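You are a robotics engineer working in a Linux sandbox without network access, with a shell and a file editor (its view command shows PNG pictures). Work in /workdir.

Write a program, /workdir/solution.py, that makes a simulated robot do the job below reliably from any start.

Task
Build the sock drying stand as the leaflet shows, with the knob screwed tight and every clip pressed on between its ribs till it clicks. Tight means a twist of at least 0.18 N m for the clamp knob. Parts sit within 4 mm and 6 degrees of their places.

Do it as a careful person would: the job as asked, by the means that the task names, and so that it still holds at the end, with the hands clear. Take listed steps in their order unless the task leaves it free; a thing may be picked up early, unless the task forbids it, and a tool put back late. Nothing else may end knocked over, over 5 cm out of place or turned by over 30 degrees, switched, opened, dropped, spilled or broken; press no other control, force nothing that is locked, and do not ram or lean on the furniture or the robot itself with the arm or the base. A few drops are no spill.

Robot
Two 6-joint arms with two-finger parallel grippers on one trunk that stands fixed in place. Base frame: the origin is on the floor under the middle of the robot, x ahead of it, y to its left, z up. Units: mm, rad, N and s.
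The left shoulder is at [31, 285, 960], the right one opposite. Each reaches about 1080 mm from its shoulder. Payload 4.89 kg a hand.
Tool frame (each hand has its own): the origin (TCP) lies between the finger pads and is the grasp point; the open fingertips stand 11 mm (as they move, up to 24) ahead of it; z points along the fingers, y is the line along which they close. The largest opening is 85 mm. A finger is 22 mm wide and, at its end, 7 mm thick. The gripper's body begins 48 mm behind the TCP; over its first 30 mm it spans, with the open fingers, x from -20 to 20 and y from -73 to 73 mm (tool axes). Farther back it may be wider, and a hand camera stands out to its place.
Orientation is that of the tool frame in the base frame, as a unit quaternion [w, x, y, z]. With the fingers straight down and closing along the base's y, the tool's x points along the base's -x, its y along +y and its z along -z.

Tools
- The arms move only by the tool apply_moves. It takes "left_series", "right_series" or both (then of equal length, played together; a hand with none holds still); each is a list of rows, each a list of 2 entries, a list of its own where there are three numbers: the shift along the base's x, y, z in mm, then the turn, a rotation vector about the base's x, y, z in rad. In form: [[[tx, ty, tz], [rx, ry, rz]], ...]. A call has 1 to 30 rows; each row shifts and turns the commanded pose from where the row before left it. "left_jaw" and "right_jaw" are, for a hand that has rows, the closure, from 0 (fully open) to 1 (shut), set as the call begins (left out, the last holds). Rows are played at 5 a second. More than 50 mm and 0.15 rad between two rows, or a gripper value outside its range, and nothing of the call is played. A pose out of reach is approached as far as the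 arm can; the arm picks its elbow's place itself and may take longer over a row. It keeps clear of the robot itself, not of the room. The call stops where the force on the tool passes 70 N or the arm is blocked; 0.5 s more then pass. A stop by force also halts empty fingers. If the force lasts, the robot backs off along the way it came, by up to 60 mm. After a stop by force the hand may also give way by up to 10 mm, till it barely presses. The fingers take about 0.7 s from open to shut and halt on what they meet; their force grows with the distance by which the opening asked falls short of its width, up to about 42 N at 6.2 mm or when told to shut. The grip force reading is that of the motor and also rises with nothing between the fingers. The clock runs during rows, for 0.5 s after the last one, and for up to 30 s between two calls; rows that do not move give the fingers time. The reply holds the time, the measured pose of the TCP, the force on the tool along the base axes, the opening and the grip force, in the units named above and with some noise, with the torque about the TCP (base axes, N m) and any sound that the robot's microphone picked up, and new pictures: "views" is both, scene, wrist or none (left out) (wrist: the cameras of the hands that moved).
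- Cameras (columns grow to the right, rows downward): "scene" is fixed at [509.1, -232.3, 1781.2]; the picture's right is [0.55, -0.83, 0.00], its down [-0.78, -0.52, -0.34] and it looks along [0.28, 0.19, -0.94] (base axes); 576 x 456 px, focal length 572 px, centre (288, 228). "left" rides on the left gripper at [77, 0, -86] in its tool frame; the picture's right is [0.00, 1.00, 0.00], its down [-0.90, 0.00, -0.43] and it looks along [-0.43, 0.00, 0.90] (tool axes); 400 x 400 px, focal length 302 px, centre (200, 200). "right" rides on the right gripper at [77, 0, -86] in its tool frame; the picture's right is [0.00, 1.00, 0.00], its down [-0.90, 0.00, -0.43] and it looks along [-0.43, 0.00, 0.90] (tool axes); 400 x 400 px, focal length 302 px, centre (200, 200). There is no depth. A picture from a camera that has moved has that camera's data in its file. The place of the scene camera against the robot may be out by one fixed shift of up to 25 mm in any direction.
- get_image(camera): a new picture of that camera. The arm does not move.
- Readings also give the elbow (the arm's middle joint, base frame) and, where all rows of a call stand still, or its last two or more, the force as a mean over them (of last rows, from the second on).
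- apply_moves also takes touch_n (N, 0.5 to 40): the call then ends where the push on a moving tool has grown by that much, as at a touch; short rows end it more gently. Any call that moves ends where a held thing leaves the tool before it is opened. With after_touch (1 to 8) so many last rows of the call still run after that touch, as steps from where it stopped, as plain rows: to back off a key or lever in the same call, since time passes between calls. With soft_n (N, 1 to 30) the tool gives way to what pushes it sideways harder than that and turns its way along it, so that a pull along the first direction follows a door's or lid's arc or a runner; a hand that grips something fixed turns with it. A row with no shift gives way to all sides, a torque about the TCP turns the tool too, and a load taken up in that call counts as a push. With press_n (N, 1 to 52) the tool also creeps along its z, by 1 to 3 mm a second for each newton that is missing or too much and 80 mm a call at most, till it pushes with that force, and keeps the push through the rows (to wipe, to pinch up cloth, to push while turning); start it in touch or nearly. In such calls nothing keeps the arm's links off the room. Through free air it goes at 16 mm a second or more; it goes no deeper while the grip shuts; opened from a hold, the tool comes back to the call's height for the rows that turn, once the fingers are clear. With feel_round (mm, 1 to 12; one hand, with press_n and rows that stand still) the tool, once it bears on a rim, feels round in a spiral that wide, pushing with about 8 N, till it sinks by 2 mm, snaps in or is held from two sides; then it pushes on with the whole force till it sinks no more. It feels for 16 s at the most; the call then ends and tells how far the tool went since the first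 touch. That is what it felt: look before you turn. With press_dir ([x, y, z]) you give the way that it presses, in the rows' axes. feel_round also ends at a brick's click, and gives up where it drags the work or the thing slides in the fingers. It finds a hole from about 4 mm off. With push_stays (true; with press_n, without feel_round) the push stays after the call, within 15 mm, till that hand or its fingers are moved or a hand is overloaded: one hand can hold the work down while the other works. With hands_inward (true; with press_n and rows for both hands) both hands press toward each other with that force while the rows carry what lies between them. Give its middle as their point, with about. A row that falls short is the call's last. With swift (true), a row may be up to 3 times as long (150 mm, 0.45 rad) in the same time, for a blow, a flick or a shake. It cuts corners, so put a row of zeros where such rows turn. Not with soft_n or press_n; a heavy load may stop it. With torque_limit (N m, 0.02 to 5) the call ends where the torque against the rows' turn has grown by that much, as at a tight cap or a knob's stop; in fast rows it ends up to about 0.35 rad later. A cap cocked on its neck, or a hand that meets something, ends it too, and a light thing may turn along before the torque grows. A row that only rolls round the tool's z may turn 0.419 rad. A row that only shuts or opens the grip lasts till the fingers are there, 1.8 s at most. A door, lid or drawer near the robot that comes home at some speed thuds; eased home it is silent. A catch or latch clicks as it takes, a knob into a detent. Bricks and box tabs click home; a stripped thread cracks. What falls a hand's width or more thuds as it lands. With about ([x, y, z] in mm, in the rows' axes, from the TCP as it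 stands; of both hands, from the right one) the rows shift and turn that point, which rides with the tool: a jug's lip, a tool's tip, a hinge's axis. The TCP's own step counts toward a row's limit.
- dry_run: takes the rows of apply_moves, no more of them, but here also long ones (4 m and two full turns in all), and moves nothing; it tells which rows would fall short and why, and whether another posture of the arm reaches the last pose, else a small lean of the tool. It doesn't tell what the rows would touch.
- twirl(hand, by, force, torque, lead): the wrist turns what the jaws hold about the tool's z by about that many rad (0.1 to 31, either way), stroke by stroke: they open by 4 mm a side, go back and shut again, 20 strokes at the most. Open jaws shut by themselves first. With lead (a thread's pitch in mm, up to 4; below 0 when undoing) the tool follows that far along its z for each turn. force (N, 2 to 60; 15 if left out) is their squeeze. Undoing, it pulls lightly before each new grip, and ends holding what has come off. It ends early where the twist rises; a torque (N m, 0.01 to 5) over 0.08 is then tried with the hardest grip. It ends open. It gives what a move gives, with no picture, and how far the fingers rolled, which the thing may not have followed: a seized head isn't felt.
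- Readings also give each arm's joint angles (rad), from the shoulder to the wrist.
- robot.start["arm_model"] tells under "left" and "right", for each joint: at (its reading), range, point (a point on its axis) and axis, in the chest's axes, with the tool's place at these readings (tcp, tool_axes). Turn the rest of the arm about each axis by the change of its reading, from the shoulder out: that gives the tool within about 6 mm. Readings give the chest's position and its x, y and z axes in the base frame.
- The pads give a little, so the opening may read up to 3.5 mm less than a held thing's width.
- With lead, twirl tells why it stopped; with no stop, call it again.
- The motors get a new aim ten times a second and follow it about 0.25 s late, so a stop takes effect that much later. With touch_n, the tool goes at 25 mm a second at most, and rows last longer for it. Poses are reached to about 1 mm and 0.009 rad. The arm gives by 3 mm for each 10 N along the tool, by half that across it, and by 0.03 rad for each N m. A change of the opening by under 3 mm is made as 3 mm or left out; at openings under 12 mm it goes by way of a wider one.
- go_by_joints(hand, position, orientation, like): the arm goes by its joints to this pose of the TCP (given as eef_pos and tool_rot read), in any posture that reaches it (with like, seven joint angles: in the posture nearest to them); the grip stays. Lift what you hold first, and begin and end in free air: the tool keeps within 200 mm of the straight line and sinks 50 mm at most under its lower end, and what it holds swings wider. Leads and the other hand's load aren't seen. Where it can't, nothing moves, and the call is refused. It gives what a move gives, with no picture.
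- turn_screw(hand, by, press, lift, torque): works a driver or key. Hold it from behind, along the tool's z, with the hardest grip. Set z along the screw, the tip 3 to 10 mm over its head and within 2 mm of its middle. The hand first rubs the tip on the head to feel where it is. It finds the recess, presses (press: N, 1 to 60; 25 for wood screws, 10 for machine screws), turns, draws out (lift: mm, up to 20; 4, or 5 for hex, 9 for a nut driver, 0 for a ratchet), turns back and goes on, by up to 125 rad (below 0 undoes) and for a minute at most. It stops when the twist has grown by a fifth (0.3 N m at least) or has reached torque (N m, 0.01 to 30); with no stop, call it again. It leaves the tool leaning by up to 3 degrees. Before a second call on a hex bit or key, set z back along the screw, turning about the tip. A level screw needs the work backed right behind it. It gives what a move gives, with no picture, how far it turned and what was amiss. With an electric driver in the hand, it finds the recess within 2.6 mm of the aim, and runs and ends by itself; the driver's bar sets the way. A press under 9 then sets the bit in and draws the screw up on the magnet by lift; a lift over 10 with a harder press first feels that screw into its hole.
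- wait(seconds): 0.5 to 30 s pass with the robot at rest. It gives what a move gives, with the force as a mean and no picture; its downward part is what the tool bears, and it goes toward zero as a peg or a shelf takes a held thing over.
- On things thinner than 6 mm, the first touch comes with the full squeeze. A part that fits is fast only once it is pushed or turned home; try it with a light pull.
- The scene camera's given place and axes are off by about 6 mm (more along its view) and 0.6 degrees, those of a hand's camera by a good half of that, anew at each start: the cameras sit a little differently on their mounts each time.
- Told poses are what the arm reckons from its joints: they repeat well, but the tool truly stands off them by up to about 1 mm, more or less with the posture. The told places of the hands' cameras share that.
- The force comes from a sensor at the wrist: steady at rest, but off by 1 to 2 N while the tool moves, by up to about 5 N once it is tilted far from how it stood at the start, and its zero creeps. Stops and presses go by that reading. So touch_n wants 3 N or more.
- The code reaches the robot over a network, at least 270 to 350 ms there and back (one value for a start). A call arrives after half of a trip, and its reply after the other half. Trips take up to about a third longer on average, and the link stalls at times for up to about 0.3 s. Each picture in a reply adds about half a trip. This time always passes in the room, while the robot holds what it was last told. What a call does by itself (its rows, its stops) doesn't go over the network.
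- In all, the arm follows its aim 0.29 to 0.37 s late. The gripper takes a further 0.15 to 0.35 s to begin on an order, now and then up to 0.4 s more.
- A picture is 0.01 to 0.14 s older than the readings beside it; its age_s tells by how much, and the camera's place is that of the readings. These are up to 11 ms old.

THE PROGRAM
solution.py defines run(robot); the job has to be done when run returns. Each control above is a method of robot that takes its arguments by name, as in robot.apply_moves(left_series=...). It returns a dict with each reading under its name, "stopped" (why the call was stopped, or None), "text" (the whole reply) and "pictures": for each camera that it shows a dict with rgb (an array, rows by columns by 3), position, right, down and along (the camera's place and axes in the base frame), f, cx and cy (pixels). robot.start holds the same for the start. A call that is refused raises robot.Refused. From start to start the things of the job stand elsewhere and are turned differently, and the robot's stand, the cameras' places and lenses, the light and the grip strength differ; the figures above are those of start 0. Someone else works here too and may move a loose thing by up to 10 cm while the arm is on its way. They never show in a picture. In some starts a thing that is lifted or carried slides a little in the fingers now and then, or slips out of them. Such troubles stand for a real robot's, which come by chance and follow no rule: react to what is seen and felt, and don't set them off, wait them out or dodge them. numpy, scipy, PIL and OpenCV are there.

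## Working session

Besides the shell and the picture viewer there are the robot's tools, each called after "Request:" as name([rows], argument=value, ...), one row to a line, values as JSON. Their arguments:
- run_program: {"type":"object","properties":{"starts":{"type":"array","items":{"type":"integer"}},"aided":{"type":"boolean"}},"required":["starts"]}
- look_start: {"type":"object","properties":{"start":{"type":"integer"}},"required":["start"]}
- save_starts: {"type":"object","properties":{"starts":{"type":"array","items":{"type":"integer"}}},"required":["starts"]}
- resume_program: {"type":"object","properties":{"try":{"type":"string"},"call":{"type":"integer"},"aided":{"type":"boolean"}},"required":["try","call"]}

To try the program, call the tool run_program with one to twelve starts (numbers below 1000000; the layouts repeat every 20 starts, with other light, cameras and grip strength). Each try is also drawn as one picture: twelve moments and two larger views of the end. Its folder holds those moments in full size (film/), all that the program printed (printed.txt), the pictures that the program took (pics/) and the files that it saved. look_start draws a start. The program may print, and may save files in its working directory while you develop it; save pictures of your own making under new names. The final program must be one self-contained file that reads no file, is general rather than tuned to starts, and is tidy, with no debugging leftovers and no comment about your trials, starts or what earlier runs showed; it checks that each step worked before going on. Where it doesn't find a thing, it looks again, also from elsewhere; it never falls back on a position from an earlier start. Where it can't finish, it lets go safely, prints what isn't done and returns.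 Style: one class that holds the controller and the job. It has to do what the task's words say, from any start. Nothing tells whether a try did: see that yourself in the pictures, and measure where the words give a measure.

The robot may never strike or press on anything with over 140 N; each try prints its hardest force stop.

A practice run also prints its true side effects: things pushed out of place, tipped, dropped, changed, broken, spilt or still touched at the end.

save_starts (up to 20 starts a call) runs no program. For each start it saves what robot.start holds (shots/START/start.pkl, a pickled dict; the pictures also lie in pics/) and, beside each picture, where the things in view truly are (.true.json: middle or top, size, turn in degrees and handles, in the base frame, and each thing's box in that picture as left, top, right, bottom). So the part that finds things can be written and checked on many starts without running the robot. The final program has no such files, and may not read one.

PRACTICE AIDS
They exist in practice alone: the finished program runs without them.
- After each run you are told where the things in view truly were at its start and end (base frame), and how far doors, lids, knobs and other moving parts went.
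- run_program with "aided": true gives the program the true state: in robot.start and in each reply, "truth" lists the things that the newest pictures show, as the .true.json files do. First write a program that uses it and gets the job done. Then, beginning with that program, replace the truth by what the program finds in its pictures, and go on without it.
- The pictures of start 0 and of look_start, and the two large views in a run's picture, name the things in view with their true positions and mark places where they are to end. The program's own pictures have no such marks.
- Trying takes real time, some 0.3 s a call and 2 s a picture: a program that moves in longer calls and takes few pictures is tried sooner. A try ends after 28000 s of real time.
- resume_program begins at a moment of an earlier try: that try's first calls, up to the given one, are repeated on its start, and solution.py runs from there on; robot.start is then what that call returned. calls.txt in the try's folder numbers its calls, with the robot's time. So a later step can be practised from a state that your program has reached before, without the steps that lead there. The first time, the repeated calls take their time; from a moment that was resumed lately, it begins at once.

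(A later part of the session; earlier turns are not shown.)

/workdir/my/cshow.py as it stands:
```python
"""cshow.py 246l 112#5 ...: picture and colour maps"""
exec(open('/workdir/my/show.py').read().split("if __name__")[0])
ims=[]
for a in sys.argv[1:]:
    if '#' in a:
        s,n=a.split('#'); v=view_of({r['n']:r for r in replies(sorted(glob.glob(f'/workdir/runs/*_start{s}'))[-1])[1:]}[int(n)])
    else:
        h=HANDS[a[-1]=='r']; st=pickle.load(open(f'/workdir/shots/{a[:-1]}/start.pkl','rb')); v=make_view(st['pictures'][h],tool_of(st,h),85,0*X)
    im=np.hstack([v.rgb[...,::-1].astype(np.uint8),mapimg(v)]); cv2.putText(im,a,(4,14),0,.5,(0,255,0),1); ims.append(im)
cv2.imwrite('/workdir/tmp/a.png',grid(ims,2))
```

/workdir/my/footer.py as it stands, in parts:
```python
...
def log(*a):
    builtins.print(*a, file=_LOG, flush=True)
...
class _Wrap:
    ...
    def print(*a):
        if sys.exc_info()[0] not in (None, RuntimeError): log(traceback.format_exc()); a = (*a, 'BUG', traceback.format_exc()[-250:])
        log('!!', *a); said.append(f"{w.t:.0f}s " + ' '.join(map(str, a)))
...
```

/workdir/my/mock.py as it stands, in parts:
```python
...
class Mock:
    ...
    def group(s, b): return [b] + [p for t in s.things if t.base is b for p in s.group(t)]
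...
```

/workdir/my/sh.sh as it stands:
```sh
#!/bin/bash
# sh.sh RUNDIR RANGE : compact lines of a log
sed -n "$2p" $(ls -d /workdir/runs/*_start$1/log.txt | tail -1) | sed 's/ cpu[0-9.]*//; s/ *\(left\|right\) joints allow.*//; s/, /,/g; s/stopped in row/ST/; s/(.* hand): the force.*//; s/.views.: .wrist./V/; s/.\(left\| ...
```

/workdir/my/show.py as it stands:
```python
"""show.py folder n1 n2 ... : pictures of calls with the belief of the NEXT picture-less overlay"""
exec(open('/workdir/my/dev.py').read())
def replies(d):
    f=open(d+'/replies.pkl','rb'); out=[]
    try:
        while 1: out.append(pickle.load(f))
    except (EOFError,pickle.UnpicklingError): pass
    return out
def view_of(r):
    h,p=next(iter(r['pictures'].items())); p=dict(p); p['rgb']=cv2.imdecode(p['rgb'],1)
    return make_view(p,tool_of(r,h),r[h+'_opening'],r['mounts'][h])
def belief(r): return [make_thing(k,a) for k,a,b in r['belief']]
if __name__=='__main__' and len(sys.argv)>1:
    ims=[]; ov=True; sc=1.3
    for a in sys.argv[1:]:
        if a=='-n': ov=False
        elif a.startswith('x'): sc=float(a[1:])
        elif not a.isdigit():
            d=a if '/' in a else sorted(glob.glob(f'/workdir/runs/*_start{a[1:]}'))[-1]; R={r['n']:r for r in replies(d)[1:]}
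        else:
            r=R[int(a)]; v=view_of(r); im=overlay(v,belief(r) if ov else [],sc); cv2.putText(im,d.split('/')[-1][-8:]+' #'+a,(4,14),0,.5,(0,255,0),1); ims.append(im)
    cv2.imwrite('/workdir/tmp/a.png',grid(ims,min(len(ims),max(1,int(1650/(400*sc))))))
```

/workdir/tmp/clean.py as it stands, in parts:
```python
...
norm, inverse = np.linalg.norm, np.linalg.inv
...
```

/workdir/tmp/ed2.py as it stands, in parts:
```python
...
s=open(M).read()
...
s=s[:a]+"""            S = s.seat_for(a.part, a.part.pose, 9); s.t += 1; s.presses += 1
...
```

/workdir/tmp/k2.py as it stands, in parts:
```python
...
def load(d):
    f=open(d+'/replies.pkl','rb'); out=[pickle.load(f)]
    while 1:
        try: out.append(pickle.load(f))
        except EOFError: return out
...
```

```bash
cd /workdir && sed -n '116,121p;152,158p' runs/018_start346/log.txt | cut -c1-420; export OPENBLAS_NUM_THREADS=1; python my/show.py s346 60 65 66 2>&1 | tail -n 3
```

```text
  refit hub@[716.0, -63.0, 930.0] -> fit(n325 s0.95 w0.97) err[0.6, 0.3, 0.0] yaw77/167.0 tilt0/0
    #61 t210.6 cpu0.1 l n4 {} p[726.5, -16.0, 1007.9] F[0.3, -0.3, 0.2] Tz0.01 o11.9 g19.7  left joints allow a turn about the tool's z of: [4.712, -1.222]
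    #62 t212.2 cpu0.0 l n3 {'touch_n': 4.5} p[727.6, -16.0, 1003.9] F[0.7, 0.0, -0.1] Tz0.01 o11.9 g19.9  left joints allow a turn about the tool's z of: [4.712, -1.222]
    #63 t215.7 cpu0.0 l n14 {'touch_n': 4.5} p[726.0, -16.3, 981.6] F[0.4, 0.1, 0.6] Tz0.0 o11.9 g20.3 stopped in row 13 (left hand): the force on the tool changed by as much as was asked; the  left joints allow a turn about the tool's z of: [4.712, -1.222]
  push_home arm@[720.0, -43.0, 954.0] -> True err[-2.1, -9.0, -50.4] yaw77/-103.0 tilt0/0
    #64 t217.2 cpu0.0 l n1 {'left_jaw': 0.65} p[725.9, -16.3, 981.6] F[0.5, 0.1, 0.4] Tz0.0 o30.4 g0.1  left joints allow a turn about the tool's z of: [4.712, -1.222] | heard: thud
    #76 t252.7 cpu0.0 l n14 {'touch_n': 4.5} p[704.6, -106.5, 980.3] F[0.2, -0.3, 1.8] Tz0.0 o11.9 g19.6 stopped in row 14 (left hand): the force on the tool changed by as much as was asked; the  left joints allow a turn about the tool's z of: [1.745, -4.189]
  push_home arm@[710.0, -80.0, 954.0] -> True err[2.5, 13.1, -51.1] yaw-104/-104.0 tilt1/0
    #77 t254.3 cpu0.0 l n1 {'left_jaw': 0.65} p[704.7, -106.5, 980.3] F[0.2, 0.1, 0.6] Tz0.01 o30.1 g0.0  left joints allow a turn about the tool's z of: [1.745, -4.189]
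    #78 t256.2 cpu0.0 l n5 {'views': 'wrist'} p[704.8, -107.6, 1028.2] F[0.5, 0.0, -0.7] Tz-0.03 o30.1 g0.0  left joints allow a turn about the tool's z of: [1.745, -4.189]
  refit pole@[714.0, -61.0, 752.0] -> fit(n433 s0.88 w0.77) err[-0.6, 1.6, -0.5] yaw-104/-13.0 tilt1/1
  refit hub@[715.0, -63.0, 930.0] -> fit(n427 s0.96 w0.91) err[0.8, 2.6, -0.0] yaw76/167.0 tilt3/3
  refit arm@[710.0, -84.0, 953.0] -> fit(n148 s0.95 w0.57) err[-0.6, 2.6, -0.5] yaw-104/-103.0 tilt5/6
```

View /workdir/tmp/a.png

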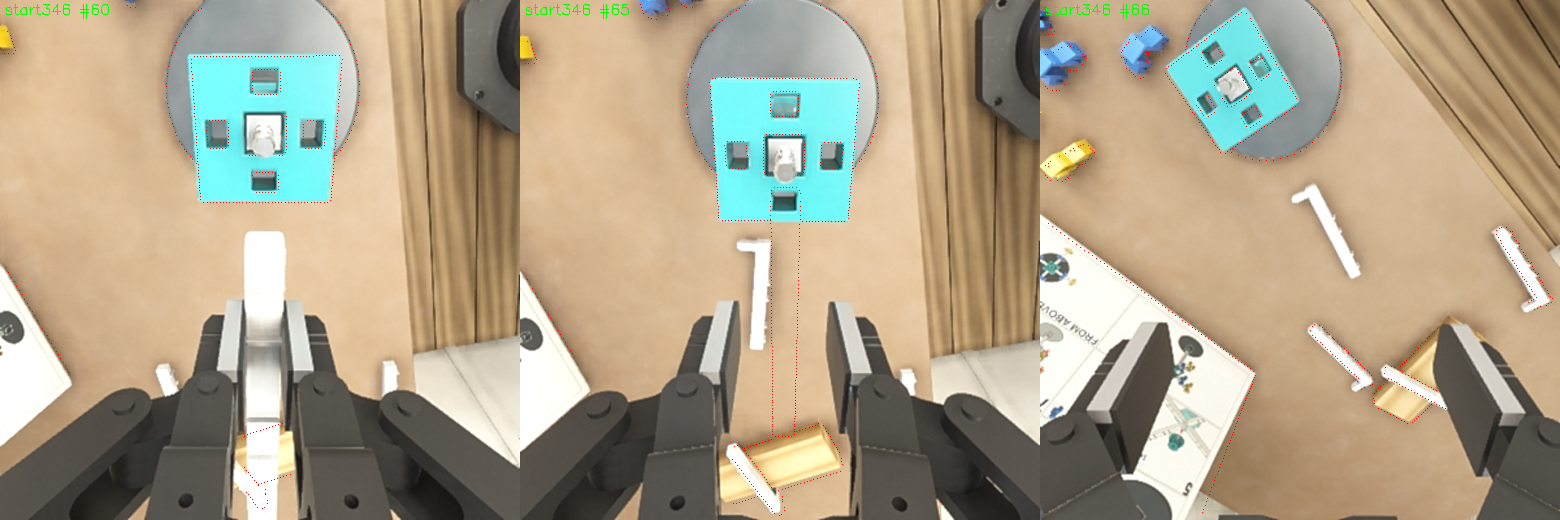

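```bash
cd /workdir && cat > my/tr.py <<'E'
"""tr.py START name lo hi : truth of the nearest thing to the TCP"""
import sys,pickle,glob,numpy as np
d=sorted(glob.glob(f'/workdir/runs/*_start{sys.argv[1]}'))[-1] if '_' not in sys.argv[1] else '/workdir/runs/'+sys.argv[1]
f=open(d+'/replies.pkl','rb'); pickle.load(f)
lo,hi=int(sys.argv[3]),int(sys.argv[4])
while True:
    try: r=pickle.load(f)
    except EOFError: break
    if lo<=r['n']<=hi:
        T=r.get('truth'); T=T['things'] if isinstance(T,dict) else T
        h='left' if 'left_series' in r['args'] else 'right'
        p=np.array(r[h+'_eef_pos'])
        c=[t for t in T or [] if sys.argv[2] in t['name']]
        t=min(c,key=lambda t:np.linalg.norm(p-t['centre'])) if c else None
        print(r['n'],p,r[h+'_contact_force'],r[h+'_wrist_torque'],bool(r['pictures']),t and (t['name'],t['centre'],t['yaw'],t['tilt']))
E
python my/tr.py 346 "stand arm" 59 66; grep -l "did not stay" runs/*/log.txt | while read f; do echo $f $(grep -c "did not stay" $f) $(grep "did not stay" $f | cut -c14-25 | tr '\n' ' '); done; grep -c "push_home arm" runs/01[0-8]*/log.txt | awk -F: '{s+=$2} END {print s}'
```

```text
59 [907.9 366.3 791.6] [0.4, 0.6, 0.3] [-0.1, 0.03, 0.02] False ('stand arm', [900.0, 400.0, 763.0], -78.0, 0)
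60 [ 727.9   -8.3 1031.5] [0.7, 0.4, 0.4] [-0.07, 0.11, 0.01] True ('stand arm', [736.0, 26.0, 1003.0], -103.0, 0)
61 [ 726.5  -16.  1007.9] [0.3, -0.3, 0.2] [0.03, 0.05, 0.01] False ('stand arm', [735.0, 18.0, 979.0], -103.0, 0)
62 [ 727.6  -16.  1003.9] [0.7, 0.0, -0.1] [-0.02, 0.1, 0.01] False ('stand arm', [736.0, 18.0, 975.0], -103.0, 0)
63 [726.  -16.3 981.6] [0.4, 0.1, 0.6] [-0.03, 0.07, 0.0] False ('stand arm', [734.0, 17.0, 953.0], -103.0, 0)
64 [725.9 -16.3 981.6] [0.5, 0.1, 0.4] [-0.02, 0.08, 0.0] False ('stand arm', [791.0, 121.0, 746.0], 73.0, 90)
65 [ 726.1  -16.4 1029.5] [1.1, 0.2, -0.2] [-0.03, 0.15, 0.0] True ('stand arm', [791.0, 121.0, 746.0], 73.0, 90)
66 [ 735.3   17.9 1121.7] [0.4, -0.1, -0.2] [0.02, 0.06, 0.0] True ('stand arm', [791.0, 121.0, 746.0], 73.0, 90)
runs/009_start110/log.txt 1 he yellow di
runs/009_start117/log.txt 1 he pole did
runs/017_start326/log.txt 1 he arm did n
runs/017_start335/log.txt 1 he arm did n
runs/018_start346/log.txt 1 he arm did n
runs/018_start348/log.txt 1 he arm did n
180
```

```bash
cd /workdir && for s in 017_start326 017_start335 018_start348; do n=$(grep -n "did not stay" runs/$s/log.txt | cut -d: -f1); echo == $s; sed -n "$((n-16)),${n}p" runs/$s/log.txt | sed 's/ cpu[0-9.]*//; s/ *\(left\|right\) joints allow[^|]*//; s/, /,/g; s/stopped in row/ST/; s/(.* hand): the force[^|]*//' | cut -c1-170; done
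```

```text
== 017_start326
  refit pole@[716.0,-61.0,752.0] -> fit(n358 s0.80 w0.75) err[0.2,1.3,-0.6] yaw-103/-103.0 tilt0/0
  refit hub@[715.0,-60.0,930.0] -> fit(n357 s0.80 w0.75) err[-0.3,1.6,-0.1] yaw77/167.0 tilt1/0
  refit arm@[734.0,-65.0,954.0] -> fit(n92 s0.87 w0.70) err[-0.9,-0.2,-1.9] yaw-14/-13.0 tilt4/3
  refit arm@[695.0,-56.0,954.0] -> fit(n85 s0.87 w0.63) err[-0.1,0.7,-1.7] yaw168/167.0 tilt4/3
    #159 t538.3 l n4 {} p[707.5,-96.4,1009.0] F[-0.2,-2.9,-0.2] Tz-0.01 o12.1 g38.2
    #160 t539.9 l n3 {'touch_n': 4.5} p[707.4,-97.3,1004.9] F[0.2,-2.9,0.2] Tz-0.03 o12.1 g37.6
    #161 t543.5 l n14 {'touch_n': 4.5} p[707.5,-97.4,983.7] F[-0.3,-2.7,1.0] Tz0.0 o12.1 g38.0 ST 14 
  push_home arm@[711.0,-81.0,955.0] -> True err[-0.5,9.9,-48.8] yaw-103/-102.0 tilt0/0
    #162 t545.1 l n1 {'left_jaw': 0.65} p[707.5,-97.3,983.6] F[0.0,-2.2,0.0] Tz-0.01 o29.6 g0.1
    #163 t547.1 l n5 {'views': 'wrist'} p[713.1,-73.5,1025.0] F[0.2,-2.9,-0.4] Tz-0.05 o29.6 g0.1
  refit pole@[716.0,-60.0,752.0] -> fit(n528 s0.75 w0.67) err[0.0,1.0,-0.6] yaw-104/-103.0 tilt2/1
  refit hub@[714.0,-64.0,930.0] -> fit(n516 s0.76 w0.69) err[-0.7,1.5,-0.2] yaw77/167.0 tilt4/3
  refit arm@[734.0,-70.0,954.0] -> fit(n104 s0.90 w0.64) err[-0.9,1.1,-0.6] yaw-13/-13.0 tilt4/4
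  refit arm@[695.0,-61.0,954.0] -> fit(n102 s0.86 w0.67) err[-0.5,1.1,-0.6] yaw167/167.0 tilt4/4
  refit arm@[710.0,-85.0,953.0] -> fit(n94 s0.50 w0.48) err[-1.4,1.3,-0.5] yaw-103/-103.0 tilt5/6
  fit_seated arm@[710.0,-85.0,953.0] -> fit(n95 s0.51 w0.48) err[-1.4,1.3,-0.5] yaw-103/-103.0 tilt5/6
!! Setback: the arm did not stay in its seat.
== 017_start335
  refit pole@[733.0,-61.0,752.0] -> fit(n446 s0.93 w0.95) err[-1.5,0.1,0.5] yaw-103/167.0 tilt1/0
  refit hub@[731.0,-62.0,930.0] -> fit(n447 s0.93 w0.95) err[-2.5,-0.3,-0.0] yaw-13/-103.0 tilt1/0
  refit arm@[726.0,-82.0,954.0] -> fit(n119 s1.00 w1.00) err[-2.0,-0.2,-1.6] yaw-103/-103.0 tilt4/3
  refit arm@[735.0,-43.0,954.0] -> fit(n105 s0.99 w0.89) err[-2.5,-0.3,1.7] yaw77/77.0 tilt1/3
    #164 t602.7 r n4 {} p[679.0,-50.2,1007.0] F[-0.7,-0.1,0.1] Tz0.04 o11.9 g22.5
    #165 t604.1 r n2 {'touch_n': 4.5} p[678.3,-50.8,1002.7] F[-0.8,0.1,0.0] Tz0.02 o11.9 g23.4
    #166 t608.0 r n14 {'touch_n': 4.5} p[679.7,-50.1,978.1] F[-1.4,-0.2,3.8] Tz0.02 o11.9 g22.7
  push_home arm@[711.0,-58.0,951.0] -> True err[7.0,-2.1,-75.1] yaw167/-13.0 tilt1/179
    #167 t609.6 r n1 {'right_jaw': 0.65} p[679.8,-50.2,975.9] F[-0.6,0.1,0.1] Tz0.03 o29.9 g0.0| heard: thud,thud
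    #168 t611.6 r n5 {'views': 'wrist'} p[666.8,-47.6,1024.4] F[-0.5,-0.2,-0.5] Tz0.01 o29.9 g0.2
  refit pole@[733.0,-61.0,752.0] -> fit(n588 s0.77 w0.46) err[-1.1,-0.0,0.5] yaw-103/167.0 tilt1/0
  refit hub@[731.0,-63.0,930.0] -> fit(n593 s0.76 w0.47) err[-2.0,-0.5,-0.0] yaw-13/-103.0 tilt1/0
  refit arm@[726.0,-82.0,954.0] -> fit(n113 s0.94 w0.82) err[-1.8,-0.3,0.5] yaw-103/-103.0 tilt2/3
  refit arm@[735.0,-43.0,954.0] -> fit(n101 s0.99 w0.97) err[-1.9,-0.2,1.3] yaw77/77.0 tilt2/3
  refit arm@[711.0,-58.0,953.0] -> fit(n164 s0.07 w0.06) err[-63.1,98.1,0.5] yaw167/-103.0 tilt1/3
  fit_seated arm@[711.0,-58.0,953.0] -> fit(n159 s0.06 w0.05) err[-63.1,98.1,0.5] yaw167/-103.0 tilt1/3
!! Setback: the arm did not stay in its seat.
== 018_start348
    #62 t202.2 l n1 {'left_jaw': 1.0} p[874.0,288.2,791.4] F[0.5,0.0,0.3] Tz0.02 o12.0 g26.3
seat_part left . [874.2,289.1,863.1] hd70.2 up[-0.0,0.0,-1.0]
    #63 t206.8 l n17 {'views': 'wrist'} p[700.0,-117.6,1031.4] F[0.5,-0.2,0.1] Tz0.01 o12.0 g25.4
  see_held arm@[707.0,-90.0,1004.0] -> None err[-0.1,0.2,-0.6] yaw-103/-103.0 tilt0/0
  refit pole@[712.0,-63.0,752.0] -> fit(n335 s0.88 w0.90) err[-0.7,-0.4,0.5] yaw-13/167.0 tilt1/0
  refit hub@[714.0,-63.0,930.0] -> fit(n336 s0.90 w0.93) err[0.0,-0.6,0.0] yaw77/-13.0 tilt1/0
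    #64 t209.0 l n4 {} p[703.1,-110.3,1007.7] F[0.8,-0.4,0.2] Tz0.01 o12.0 g25.5
    #65 t210.6 l n3 {'touch_n': 4.5} p[703.2,-111.0,1003.0] F[0.7,0.0,-0.1] Tz0.01 o12.0 g25.5
    #66 t214.2 l n14 {'touch_n': 4.5} p[702.2,-110.8,981.5] F[-0.1,-0.1,1.7] Tz0.01 o12.0 g25.9 ST 14 
  push_home arm@[709.0,-84.0,954.0] -> True err[2.4,7.0,-50.6] yaw-103/-103.0 tilt0/0
    #67 t215.9 l n1 {'left_jaw': 0.65} p[702.2,-110.8,981.5] F[0.1,0.0,0.6] Tz0.02 o30.0 g0.0
    #68 t217.9 l n5 {'views': 'wrist'} p[702.8,-111.1,1029.5] F[0.6,-0.1,-0.5] Tz0.0 o30.0 g0.0
  refit pole@[713.0,-62.0,752.0] -> fit(n446 s0.82 w0.74) err[-0.8,-0.6,-0.5] yaw-13/167.0 tilt1/1
  refit hub@[714.0,-65.0,930.0] -> fit(n448 s0.83 w0.71) err[0.6,-1.0,-0.0] yaw77/-13.0 tilt3/2
  refit arm@[709.0,-86.0,953.0] -> fit(n161 s0.48 w0.27) err[0.9,-1.3,1.2] yaw-103/-103.0 tilt3/5
  fit_seated arm@[709.0,-86.0,953.0] -> fit(n162 s0.46 w0.21) err[0.9,-1.3,1.2] yaw-103/-103.0 tilt3/5
!! Setback: the arm did not stay in its seat.
```

```bash
cd /workdir && python - <<'E'
import re,glob,numpy as np,collections
R=collections.defaultdict(list)
for f in sorted(glob.glob('runs/01[0-8]_*/log.txt')):
    for l in open(f):
        m=re.match(r'\s+fit_seated (\w+)@.*fit\(n(\d+) s([\d.]+) w([\d.]+)\) err\[(.*?)\]',l)
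        if m:
            e=np.linalg.norm(eval('['+m.group(5)+']'))
            R[m.group(1),e<12].append((float(m.group(3)),int(m.group(2)),f[5:17].replace('start','')))
for k,v in sorted(R.items()):
    v=[x for x in v if x[1]>=20]
    print(k,len(v),sorted(v)[:7] if k[1] else sorted(v)[::-1][:9])
E
for s in 017_start326 018_start348; do n=$(grep -n "did not stay" runs/$s/log.txt | cut -d: -f1); echo == $s; sed -n "$((n+1)),$((n+12))p" runs/$s/log.txt | sed 's/ cpu[0-9.]*//; s/ *\(left\|right\) joints allow[^|]*//; s/, /,/g; s/stopped in row/ST/; s/(.* hand): the force[^|]*//' | cut -c1-150; done; export OPENBLAS_NUM_THREADS=1; python my/cshow.py 326#163 348#68 2>&1 | tail -n 3
```

```text
('arm', np.False_) 9 [(0.24, 131, '018_346'), (0.07, 158, '018_346'), (0.07, 133, '017_327'), (0.07, 128, '018_349'), (0.07, 117, '017_327'), (0.06, 159, '017_335'), (0.05, 140, '017_335'), (0.05, 139, '017_327'), (0.03, 138, '017_335')]
('arm', np.True_) 178 [(0.46, 162, '018_348'), (0.51, 95, '017_326'), (0.73, 124, '016_301'), (0.75, 163, '016_311'), (0.8, 120, '017_327'), (0.84, 158, '018_341'), (0.86, 132, '018_350')]
('blue', np.True_) 148 [(0.41, 48, '018_346'), (0.41, 54, '018_346'), (0.53, 48, '018_346'), (0.59, 61, '018_346'), (0.62, 43, '018_346'), (0.67, 39, '018_346'), (0.68, 43, '018_346')]
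('hub', np.True_) 46 [(0.91, 309, '018_342'), (0.92, 262, '010_107'), (0.93, 277, '010_117'), (0.93, 322, '017_326'), (0.94, 266, '018_348'), (0.95, 238, '010_112'), (0.96, 233, '016_312')]
('knob', np.False_) 2 [(0.25, 38, '018_347'), (0.2, 24, '018_349')]
('knob', np.True_) 37 [(0.83, 72, '018_344'), (0.85, 67, '017_323'), (0.92, 68, '016_311'), (0.92, 75, '016_300'), (0.93, 70, '016_308'), (0.94, 65, '010_118'), (0.94, 65, '018_351')]
('pole', np.False_) 2 [(0.03, 64, '017_325'), (0.02, 71, '017_325')]
('pole', np.True_) 46 [(0.62, 62, '018_340'), (0.62, 81, '017_327'), (0.63, 60, '010_107'), (0.63, 61, '010_102'), (0.65, 62, '010_103'), (0.69, 55, '017_325'), (0.69, 58, '010_117')]
('yellow', np.False_) 1 [(0.03, 66, '018_344')]
('yellow', np.True_) 136 [(0.79, 39, '017_326'), (0.81, 41, '017_326'), (0.82, 36, '017_324'), (0.83, 59, '017_326'), (0.86, 50, '018_343'), (0.87, 41, '018_344'), (0.87, 41, '018_346')]
== 017_start326
search 
    #164 t551.4 l n15 {} p[519.6,449.7,1050.0] F[0.6,-1.0,0.1] Tz0.01 o29.6 g0.0
    #165 t554.6 r n11 {'views': 'wrist','right_jaw': 0.0} p[695.1,-146.5,1120.9] F[0.3,-2.0,-0.4] Tz-0.02 o85.0 g0.0
  refit pole@[716.0,-61.0,752.0] -> fit(n357 s0.83 w0.89) err[0.5,0.5,-0.7] yaw-103/-103.0 tilt1/1
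  refit hub@[715.0,-65.0,930.0] -> fit(n339 s0.84 w0.90) err[0.3,0.9,-0.2] yaw77/167.0 tilt2/3
  refit arm@[735.0,-70.0,954.0] -> fit(n95 s0.97 w0.97) err[0.2,1.0,-0.8] yaw-13/-13.0 tilt3/4
  refit arm@[696.0,-61.0,954.0] -> fit(n129 s0.97 w0.97) err[0.4,0.2,0.1] yaw168/167.0 tilt3/4
  fit_seated arm@[711.0,-85.0,953.0] -> fit(n135 s0.99 w0.91) err[-0.1,0.7,3.3] yaw-103/-103.0 tilt2/6
  restore arm@[711.0,-85.0,953.0] -> None err[-0.1,0.7,3.3] yaw-103/-103.0 tilt2/6
  found_seated arm@[711.0,-85.0,953.0] -> True err[-0.1,0.7,3.3] yaw-103/-103.0 tilt2/6
carry_out plan(arm@[650.0,398.0,746.0] up[0.0,1.0,0.0] right w14 dir[0.03,0.26,-0.97] cost0.4 HANDOVER@[792.0,232.0,860.0] seat@[720.0,-47.0,955.0])
    #166 t559.0 r n15 {'views': 'wrist','right_jaw': 0.62} p[632.6,296.4,838.5] F[-0.1,-1.5,1.6] Tz-0.01 o32.0 g0.0
== 018_start348
search 
    #69 t222.7 l n17 {} p[519.4,450.2,1049.8] F[0.1,-0.3,0.3] Tz0.0 o30.0 g0.0
    #70 t225.9 r n11 {'views': 'wrist','right_jaw': 0.0} p[694.4,-147.5,1121.4] F[0.3,-0.3,-0.5] Tz0.01 o85.2 g0.0
  refit pole@[713.0,-62.0,752.0] -> fit(n192 s0.81 w0.75) err[-0.9,0.6,-0.5] yaw-14/167.0 tilt1/1
  refit hub@[713.0,-64.0,930.0] -> fit(n174 s0.81 w0.76) err[0.2,0.7,0.0] yaw77/-13.0 tilt2/2
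  fit_seated arm@[709.0,-84.0,953.0] -> fit(n134 s0.98 w0.98) err[0.6,0.5,1.9] yaw-103/-103.0 tilt2/5
  restore arm@[709.0,-84.0,953.0] -> None err[0.6,0.5,1.9] yaw-103/-103.0 tilt2/5
  found_seated arm@[709.0,-84.0,953.0] -> True err[0.6,0.5,1.9] yaw-103/-103.0 tilt2/5
carry_out plan(arm@[827.0,155.0,746.0] up[-0.0,1.0,-0.0] right w14 dir[0.43,-0.25,-0.87] cost0.9 HANDOVER@[783.0,240.0,849.0] seat@[717.0,-46.0,955.0]
    #71 t230.4 r n14 {'views': 'wrist','right_jaw': 0.62} p[721.4,223.5,831.1] F[0.7,-1.0,-0.5] Tz0.08 o32.5 g0.1
  refit arm@[828.0,155.0,746.0] -> fit(n124 s0.82 w0.78) err[1.1,-0.3,0.0] yaw150/150.0 tilt90/90
take right arm@[828.0,155.0,746.0] .
```

View /workdir/tmp/a.png

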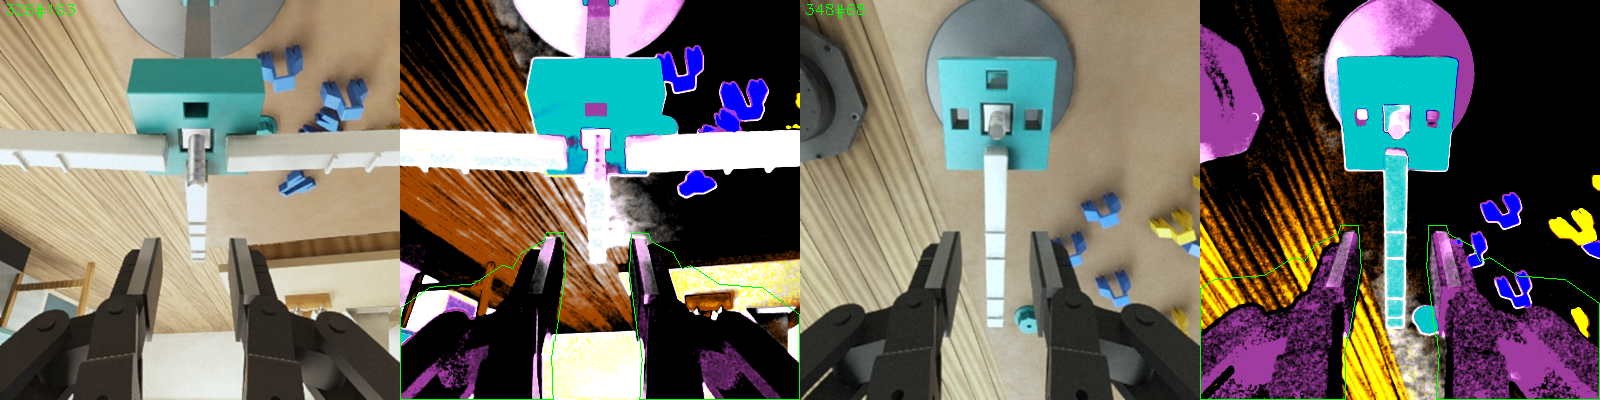

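```bash
cd /workdir && my/sh.sh 346 465,625 150 | grep -v "refit \(pole\|hub\|arm\)" | cut -c1-150 | head -n 120
```

```text
carry_out plan(blue@[825.0,-385.0,748.0] up[-1.0,-0.0,-0.0] right w21 dir[0.68,0.54,-0.5] cost6.1 seat@[646.0,-43.0,920.0])
    #223 t714.1 r n30 {j0.54} p[721.3,-473.4,848.1] F[1.4,-1.4,-1.7] Tz0.27 o39.5 g0.1
    #224 t716.3 r n6 {V,j0.54} p[687.3,-495.4,829.5] F[0.8,-1.9,-0.9] Tz0.27 o39.5 g0.0
  refit blue@[825.0,-385.0,748.0] -> fit(n114 s0.46 w0.39) err[-0.4,0.7,0.0] yaw93/49.0 tilt90/90
!! Setback: the blue is not where it was.
search 
  found_seated blue@[825.0,-385.0,748.0] -> False err[-0.4,0.7,0.0] yaw93/49.0 tilt90/90
    #225 t720.1 r n13 {V,j0.0} p[806.4,-473.3,949.5] F[0.9,-1.1,-0.5] Tz0.05 o85.0 g0.1
    #226 t724.3 r n14 {V,j0.0} p[806.7,-399.4,898.3] F[0.5,-1.8,-0.9] Tz-0.01 o85.0 g0.0
  second_look blue@[828.0,-384.0,748.0] -> [825.9,-383.2,748.0] hd-141.9 up[-1.0,0.0,-0.0] err[1.8,2.0,0.0] yaw141/49.0 tilt90/90
  restore blue@[826.0,-383.0,748.0] -> None err[0.1,2.4,0.0] yaw-24/49.0 tilt90/90
carry_out plan(blue@[826.0,-383.0,748.0] up[-1.0,0.0,-0.0] right w21 dir[0.68,0.53,-0.5] cost6.1 seat@[646.0,-43.0,920.0])
    #227 t728.8 r n16 {V,j0.54} p[687.0,-492.4,829.2] F[0.3,-2.2,-1.4] Tz0.27 o38.8 g0.1
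  refit blue@[828.0,-382.0,748.0] -> fit(n114 s0.82 w0.76) err[2.5,3.7,0.0] yaw-52/49.0 tilt90/90
take right blue@[828.0,-382.0,748.0] .
    #228 t735.8 r n29 {T} p[780.1,-422.3,763.8] F[0.9,-2.2,-1.5] Tz0.29 o38.8 g0.0
    #229 t737.5 r n1 {j1.0} p[780.0,-422.3,763.8] F[0.5,-2.2,-1.3] Tz0.26 o21.3 g19.8
seat_part right . [776.7,-421.9,836.2] hd-141.9 up[0.87,0.0,-0.5]
    #230 t740.4 r n30 {} p[806.1,-375.8,965.4] F[0.7,-2.0,-1.5] Tz0.24 o0.0 g16.4 ST 9 (right hand): the held thing left the tool; the commanded pose 
!! Setback: the blue slipped out of the hand.
search 
  found_seated blue@[850.0,-335.0,941.0] -> False err[27.0,48.1,196.7] yaw-77/49.0 tilt81/90
    #231 t744.6 r n16 {V,j0.0} p[832.0,-353.6,962.2] F[0.3,-1.3,-0.6] Tz-0.01 o85.0 g0.2
    #232 t747.7 r n9 {V,j0.0} p[763.4,-528.3,945.4] F[1.3,-1.1,-0.7] Tz0.07 o85.0 g0.0
    #233 t750.7 r n9 {V,j0.0} p[868.2,-292.3,1007.5] F[1.0,-1.7,-1.0] Tz0.08 o85.0 g0.1
    #234 t753.1 r n6 {V,j0.0} p[699.8,-279.8,1019.9] F[0.6,-1.8,-0.1] Tz-0.02 o85.0 g0.1
    #235 t755.7 r n6 {V,j0.0} p[771.0,-384.7,945.4] F[-1.2,-1.9,-0.8] Tz0.02 o85.0 g0.1
    #236 t758.6 r n8 {V,j0.0} p[681.9,-450.3,871.9] F[0.5,-2.0,-1.3] Tz0.13 o85.0 g0.1
  second_look blue@[766.0,-481.0,748.0] -> [765.9,-481.4,748.0] hd88.5 up[-1.0,0.0,0.0] err[-0.4,2.1,-0.0] yaw121/91.0 tilt90/90
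  restore blue@[766.0,-481.0,748.0] -> None err[-0.4,2.1,-0.0] yaw121/91.0 tilt90/90
carry_out plan(blue@[766.0,-481.0,748.0] up[-1.0,0.0,0.0] right w21 dir[-0.01,-0.5,-0.87] cost4.3 SETDOWN@[764.3,-396.1,740.0] hd30.0 up[0.0,0.0,1.0])
    #237 t764.8 r n23 {V,j0.54} p[768.4,-388.1,831.0] F[-1.3,-2.7,-1.0] Tz0.02 o39.5 g0.1
  refit blue@[766.0,-481.0,748.0] -> fit(n178 s0.30 w0.21) err[-0.4,2.1,-0.0] yaw121/91.0 tilt90/90
!! Setback: the blue is not where it was.
search 
  found_seated blue@[766.0,-481.0,748.0] -> False err[-0.4,2.1,-0.0] yaw121/91.0 tilt90/90
    #238 t768.8 r n14 {V,j0.0} p[766.4,-454.5,962.6] F[0.8,-1.1,-0.6] Tz-0.03 o85.0 g0.0
    #239 t774.0 r n20 {V,j0.0} p[700.2,-500.4,1019.3] F[0.3,-1.9,-0.3] Tz-0.01 o85.0 g0.0
    #240 t778.1 r n14 {V,j0.0} p[700.0,-279.8,1020.6] F[0.4,-1.7,-0.8] Tz-0.03 o85.0 g0.0
    #241 t782.3 r n14 {V,j0.0} p[766.8,-454.8,958.2] F[0.7,-1.1,-0.7] Tz-0.02 o85.0 g0.1
    #242 t786.4 r n14 {V,j0.0} p[724.7,-452.5,891.2] F[0.7,-2.1,-0.3] Tz0.1 o85.0 g0.1
  second_look blue@[768.0,-481.0,748.0] -> [767.9,-481.0,748.0] hd88.7 up[-1.0,0.0,-0.0] err[1.5,2.5,-0.0] yaw-144/91.0 tilt90/90
  restore blue@[768.0,-481.0,748.0] -> None err[1.5,2.5,-0.0] yaw-144/91.0 tilt90/90
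carry_out plan(blue@[822.0,-265.0,748.0] up[-1.0,0.0,-0.0] right w21 dir[-0.2,0.17,-0.97] cost4.7 SETDOWN@[809.3,-324.6,748.0] hd-90.0 up[-1.0,0.0,0.0
    #243 t793.1 r n26 {V,j0.54} p[876.3,-310.6,838.3] F[0.7,-1.5,-0.5] Tz-0.03 o39.5 g0.1
  refit blue@[824.0,-265.0,748.0] -> fit(n163 s0.97 w0.93) err[2.2,0.9,0.0] yaw-167/150.0 tilt90/90
take right blue@[824.0,-265.0,748.0] .
    #244 t797.6 r n17 {T} p[865.7,-299.1,768.6] F[0.8,-1.7,-0.5] Tz-0.03 o39.5 g0.1
    #245 t799.4 r n1 {j1.0} p[865.8,-299.1,768.8] F[1.0,-1.4,-0.5] Tz-0.03 o21.7 g19.6
set_down right [809.3,-324.6,748.0] hd-90.0 up[-1.0,0.0,0.0] [862.5,-298.9,840.8] hd140.0 up[-0.26,-0.0,-0.97]
    #246 t802.8 r n12 {V} p[809.0,-378.8,840.9] F[1.1,-1.5,-0.6] Tz0.04 o21.7 g19.9
  see_held blue@[810.0,-323.0,820.0] -> None err[0.7,0.9,0.7] yaw-76/62.0 tilt90/90
    #247 t807.5 r n18 {T} p[808.9,-380.9,768.7] F[0.8,-1.5,0.1] Tz0.04 o21.7 g19.7 ST 18 
    #248 t809.0 r n1 {j0.54} p[808.9,-380.8,768.7] F[1.5,-1.2,-0.2] Tz0.06 o38.8 g0.1
    #249 t811.2 r n6 {V} p[809.0,-399.9,838.5] F[1.1,-1.1,-0.9] Tz0.04 o38.8 g0.1
  refit blue@[809.0,-324.0,748.0] -> fit(n158 s0.94 w0.91) err[2.0,1.2,0.0] yaw7/102.0 tilt90/90
carry_out plan(blue@[809.0,-324.0,748.0] up[-1.0,0.0,-0.0] right w21 dir[-0.02,0.87,-0.5] cost4.8 seat@[646.0,-43.0,920.0])
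    #250 t818.0 r n28 {V,j0.54} p[813.9,-501.1,829.5] F[1.1,-1.6,-0.8] Tz0.15 o38.8 g0.0
  refit blue@[808.0,-321.0,748.0] -> fit(n114 s0.96 w0.85) err[0.3,4.2,0.0] yaw10/102.0 tilt90/90
take right blue@[808.0,-321.0,748.0] .
    #251 t825.0 r n29 {T} p[809.2,-384.6,764.0] F[1.0,-1.8,-1.1] Tz0.15 o38.8 g0.0
    #252 t826.6 r n1 {j1.0} p[809.1,-384.6,764.0] F[0.9,-1.7,-1.5] Tz0.14 o21.3 g19.7
seat_part right . [810.8,-386.9,836.2] hd-88.7 up[0.87,0.0,-0.5]
    #253 t828.7 r n30 {V} p[792.0,-389.9,896.1] F[1.3,-1.6,-1.8] Tz0.2 o0.0 g16.7 ST 5 (right hand): the held thing left the tool; the commanded pose 
!! Setback: the blue slipped out of the hand.
search 
  found_seated blue@[791.0,-327.0,880.0] -> False err[22.3,47.9,117.0] yaw-91/129.0 tilt90/90
    #254 t832.3 r n12 {V,j0.0} p[791.0,-352.4,963.1] F[0.9,-1.6,-1.0] Tz0.0 o85.0 g0.0
    #255 t838.7 r n25 {V,j0.0} p[768.5,-400.2,912.1] F[0.6,-1.5,-0.3] Tz-0.02 o85.0 g0.1
  second_look blue@[789.0,-383.0,763.0] -> [791.6,-383.3,763.0] hd-51.0 up[-0.0,1.0,-0.0] err[-0.4,1.1,0.0] yaw-51/129.0 tilt90/90
  restore blue@[792.0,-383.0,763.0] -> None err[2.0,1.0,0.0] yaw-51/129.0 tilt90/90
carry_out plan(blue@[768.0,-481.0,748.0] up[-1.0,0.0,-0.0] right w21 dir[-0.0,0.0,-1.0] cost6.4 SETDOWN@[732.5,-298.1,748.0] hd-120.0 up[-1.0,0.0,0.0]
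    #256 t842.8 r n8 {V,j0.54} p[768.8,-434.2,839.4] F[0.2,-1.5,0.0] Tz0.01 o38.8 g0.0
  refit blue@[768.0,-483.0,748.0] -> fit(n194 s0.82 w0.77) err[1.8,0.0,0.0] yaw-42/91.0 tilt90/90
take right blue@[768.0,-483.0,748.0] .
    #257 t847.3 r n17 {T} p[769.5,-436.3,766.8] F[0.4,-1.3,-0.2] Tz-0.01 o38.8 g0.0
    #258 t849.0 r n1 {j1.0} p[769.5,-436.3,767.0] F[0.3,-1.7,0.2] Tz0.0 o21.7 g19.7
set_down right [732.5,-298.1,748.0] hd-120.0 up[-1.0,0.0,0.0] [769.0,-434.0,838.8] hd-91.3 up[-0.0,0.0,-1.0]
    #259 t856.0 r n30 {} p[778.4,-339.1,863.3] F[0.9,-1.7,-0.8] Tz-0.02 o21.7 g19.8
    #260 t857.8 r n4 {V} p[708.7,-338.6,838.6] F[0.6,-1.6,-0.2] Tz-0.01 o21.7 g20.0
  see_held blue@[733.0,-296.0,821.0] -> None err[1.1,2.2,0.2] yaw49/-88.0 tilt91/90
    #261 t862.5 r n18 {T} p[708.4,-341.2,766.8] F[0.6,-1.8,0.0] Tz0.01 o21.3 g19.7 ST 18 
    #262 t864.1 r n1 {j0.54} p[708.4,-341.3,766.8] F[0.3,-1.6,-0.5] Tz0.0 o39.5 g0.0
    #263 t866.2 r n6 {V} p[708.0,-340.0,838.9] F[0.5,-1.4,-0.9] Tz-0.02 o39.5 g0.0
  refit blue@[733.0,-299.0,748.0] -> fit(n192 s0.82 w0.77) err[0.7,2.7,0.0] yaw167/-119.0 tilt90/90
carry_out plan(blue@[733.0,-299.0,748.0] up[-1.0,-0.0,0.0] right w21 dir[0.44,0.75,-0.5] cost6.6 seat@[786.0,-80.0,919.0])
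    #264 t870.5 r n15 {V,j0.54} p[643.6,-451.2,830.3] F[1.1,-1.7,-1.2] Tz0.27 o39.5 g0.1
  refit blue@[733.0,-299.0,748.0] -> fit(n114 s0.48 w0.41) err[0.7,2.7,0.0] yaw167/-119.0 tilt90/90
!! Setback: the blue is not where it was.
search 
  found_seated blue@[733.0,-299.0,748.0] -> False err[0.7,2.7,0.0] yaw167/-119.0 tilt90/90
    #265 t877.8 r n30 {j0.0} p[720.0,-321.1,962.6] F[0.7,-1.6,-1.0] Tz-0.02 o84.7 g0.1
    #266 t878.9 r n1 {V,j0.0} p[720.1,-321.4,961.5] F[0.4,-1.6,-0.9] Tz-0.02 o84.7 g0.0
    #267 t883.0 r n14 {V,j0.0} p[675.4,-330.5,890.9] F[0.7,-1.4,-0.4] Tz0.06 o84.7 g0.0
  second_look blue@[734.0,-301.0,748.0] -> [732.2,-300.5,748.0] hd-120.8 up[-1.0,0.0,-0.0] err[1.0,-0.2,0.0] yaw168/-119.0 tilt90/90
  restore blue@[732.0,-300.0,748.0] -> None err[-0.4,0.8,0.0] yaw-25/-119.0 tilt90/90
carry_out plan(blue@[732.0,-300.0,748.0] up[-1.0,0.0,-0.0] right w21 dir[0.44,0.74,-0.5] cost5.5 seat@[646.0,-43.0,920.0])
    #268 t888.6 r n21 {V,j0.54} p[641.7,-453.3,830.3] F[1.1,-1.5,-1.0] Tz0.25 o39.5 g0.0
  refit blue@[733.0,-297.0,748.0] -> fit(n114 s0.90 w0.89) err[1.0,4.2,0.0] yaw-1/-119.0 tilt90/90
take right blue@[733.0,-297.0,748.0] .
    #269 t895.8 r n30 {T} p[700.6,-351.2,765.2] F[1.0,-1.8,-1.6] Tz0.26 o39.5 g0.1
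    #270 t897.5 r n1 {j1.0} p[700.6,-351.2,765.2] F[1.1,-1.5,-1.4] Tz0.25 o21.3 g19.4
seat_part right . [700.1,-354.2,836.2] hd-120.8 up[0.87,0.0,-0.5]
** dropped on purpose
    #271 t903.0 r n1 {j1.0} p[730.7,-300.9,884.2] F[1.4,-1.4,-1.2] Tz0.23 o0.0 g16.1
!! Setback: the blue slipped out of the hand.
search 
  found_seated blue@[751.0,-246.0,854.0] -> False err[24.5,53.1,111.8] yaw-61/-119.0 tilt78/90
    #272 t905.4 r n7 {V,j0.0} p[758.9,-341.0,949.3] F[1.2,-1.6,-0.5] Tz0.05 o85.0 g0.1
    #273 t908.4 r n9 {V,j0.0} p[700.4,-280.5,1019.5] F[0.8,-1.5,-0.9] Tz-0.02 o85.0 g0.0
    #274 t913.7 r n20 {V,j0.0} p[723.9,-382.6,889.0] F[1.4,-0.7,-0.9] Tz0.09 o85.0 g0.2
  second_look blue@[730.0,-309.0,748.0] -> [730.4,-308.8,748.0] hd-119.9 up[-1.0,0.0,-0.0] err[0.2,1.2,0.0] yaw-13/-118.0 tilt90/90
  restore blue@[730.0,-309.0,748.0] -> None err[0.2,1.2,0.0] yaw-13/-118.0 tilt90/90
carry_out plan(blue@[730.0,-309.0,748.0] up[-1.0,0.0,-0.0] right w21 dir[0.43,0.75,-0.5] cost5.8 seat@[786.0,-80.0,919.0])
    #275 t918.1 r n15 {V,j0.54} p[642.2,-462.5,830.3] F[1.0,-1.8,-1.5] Tz0.24 o39.2 g0.0
  refit blue@[730.0,-309.0,748.0] -> fit(n114 s0.46 w0.39) err[0.2,1.2,0.0] yaw-13/-118.0 tilt90/90
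!! Setback: the blue is not where it was.
search 
  found_seated blue@[730.0,-309.0,748.0] -> False err[0.2,1.2,0.0] yaw-13/-118.0 tilt90/90
    #276 t921.5 r n11 {V,j0.0} p[655.8,-339.3,953.3] F[0.3,-1.0,-1.3] Tz0.04 o85.0 g0.1
```

```bash
cd /workdir && export OPENBLAS_NUM_THREADS=1; python my/cshow.py 346#224 346#237 346#264 346#275 2>&1 | tail -n 3; grep -n "def colour_maps" -A 62 src/b_vision.py
```

```text
53:def colour_maps(rgb, on_table):
54-    """How far each pixel is of each colour (0 to 1), with the table's brown as the reference."""
55-    log = np.log(cv2.GaussianBlur(rgb, (0, 0), 0.6) + 4)
56-    red, blue, light = log[..., 0] - log[..., 1], log[..., 2] - log[..., 1], log.mean(2)
57-    glare = ramp(log.max(2), 5.2, 5.4)      # there the colours fade, and the cast with them
58-    pale_cool, pale_bluish = glare * ramp(-red, 0.04, 0.1), ramp(blue + 0.15 * red, 0.015, 0.05)
59-    pale_yellow = glare * ramp(-blue - 3 * np.maximum(red, 0), 0.03, 0.09)
60-    table = np.array([0.2, -0.26, 5.0])
61-    brown = (red > 0.03) & (blue < -0.05) & (blue > -0.6) & (light > 4.2)
62-    brown &= on_table | ((brown & on_table).sum() < 2000)
63-    for _ in range(2):
64-        if brown.sum() > 2000:
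65-            table = np.array([np.median(values[brown]) for values in (red, blue, light)])
66-        brown &= (red > table[0] - 0.08) & (blue < table[1] + 0.09)
67-    gain = 0.46 / np.clip(table[0] - table[1] + 0.12, 0.28, 0.46)    # in a strong light all colours are paler
68-    red, blue, light = gain * (red - table[0]) + 0.2, gain * (blue - table[1]) - 0.26, light - table[2]
69-    warmth, yellowness = (red - blue) / 0.46, -1.3 * red - blue
70-    lit = ramp(light, -1.5, -1.1)
71-    cool = np.maximum(ramp(-red, 0.1, 0.22) * lit, pale_cool)
72-    bluish = (1 - glare) * ramp((blue + 0.26) / np.maximum(0.2 - red, 0.05), 0.45, 0.58) + glare * pale_bluish
73-    neutral = ramp(warmth, 0.7, 0.45) * (1 - cool) * (1 - pale_yellow)
74-    lighter = light + 0.3 * warmth
75-    return dict(
76-        blue=np.maximum(ramp(blue - red, 0.1, 0.28) * lit, pale_cool) * bluish, teal=cool * (1 - bluish),
77-        yellow=np.maximum(ramp(yellowness, 0.24, 0.4) * ramp(-blue, 0.3, 0.45) * lit, pale_yellow),
78-        white=neutral * (0.6 * ramp(lighter, -0.3, -0.1) + 0.4 * ramp(lighter, 0.1, 0.25)), steel=neutral,
79-        grey=neutral * ramp(warmth, 0.55, 0.3) * ramp(light, 0.45, 0.25),
80-        tan=ramp(yellowness + 0.4 * np.maximum(light, 0), 0.08, 0.16) * ramp(warmth, 0.5, 0.7) * ramp(light, -0.4, -0.2),
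81-        dark=ramp(light, -0.3, -0.7))
82-
83-
84-def make_view(picture, tool, opening, mount):
85-    """A hand camera's picture; mount is what that camera's told place lacks, in tool axes."""
86-    rgb = np.asarray(picture["rgb"], np.float32)
87-    view = Record(
88-        rgb=rgb, size=rgb.shape[:2], focal=picture["f"],
89-        eye=np.array(picture["position"], float) + tool[:3, :3] @ mount,
90-        axes=np.array([picture[name] for name in ("right", "down", "along")], float),
91-        centre=np.array([picture["cx"], picture["cy"]]) - 0.5,
92-        gripper=Record(shape=gripper_shape(round(opening)), pose=tool))
93-    view.maps = colour_maps(rgb, silhouette(view, TABLE_MIDDLE, np.eye(4)) > 0)
94-    return view
95-
96-
97-def project(view, points):
98-    local = (points - view.eye) @ view.axes.T
99-    return view.centre + view.focal * local[..., :2] / np.maximum(local[..., 2:], 5)
100-
101-
102-def in_view(view, point):
103-    return np.abs(project(view, point) - view.centre).max() < 0.5 * view.size[0]
104-
105-
106-def rays(view, pixels):
107-    return unit((pixels - view.centre) / view.focal @ view.axes[:2] + view.axes[2])
108-
109-
110-def at_height(view, pixels, z):
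111-    """Where the rays of these pixels come down to a height."""
112-    along = rays(view, pixels)
113-    return view.eye + along * (z - view.eye[2]) / np.minimum(along[..., 2:], -0.05)
114-
115-
```

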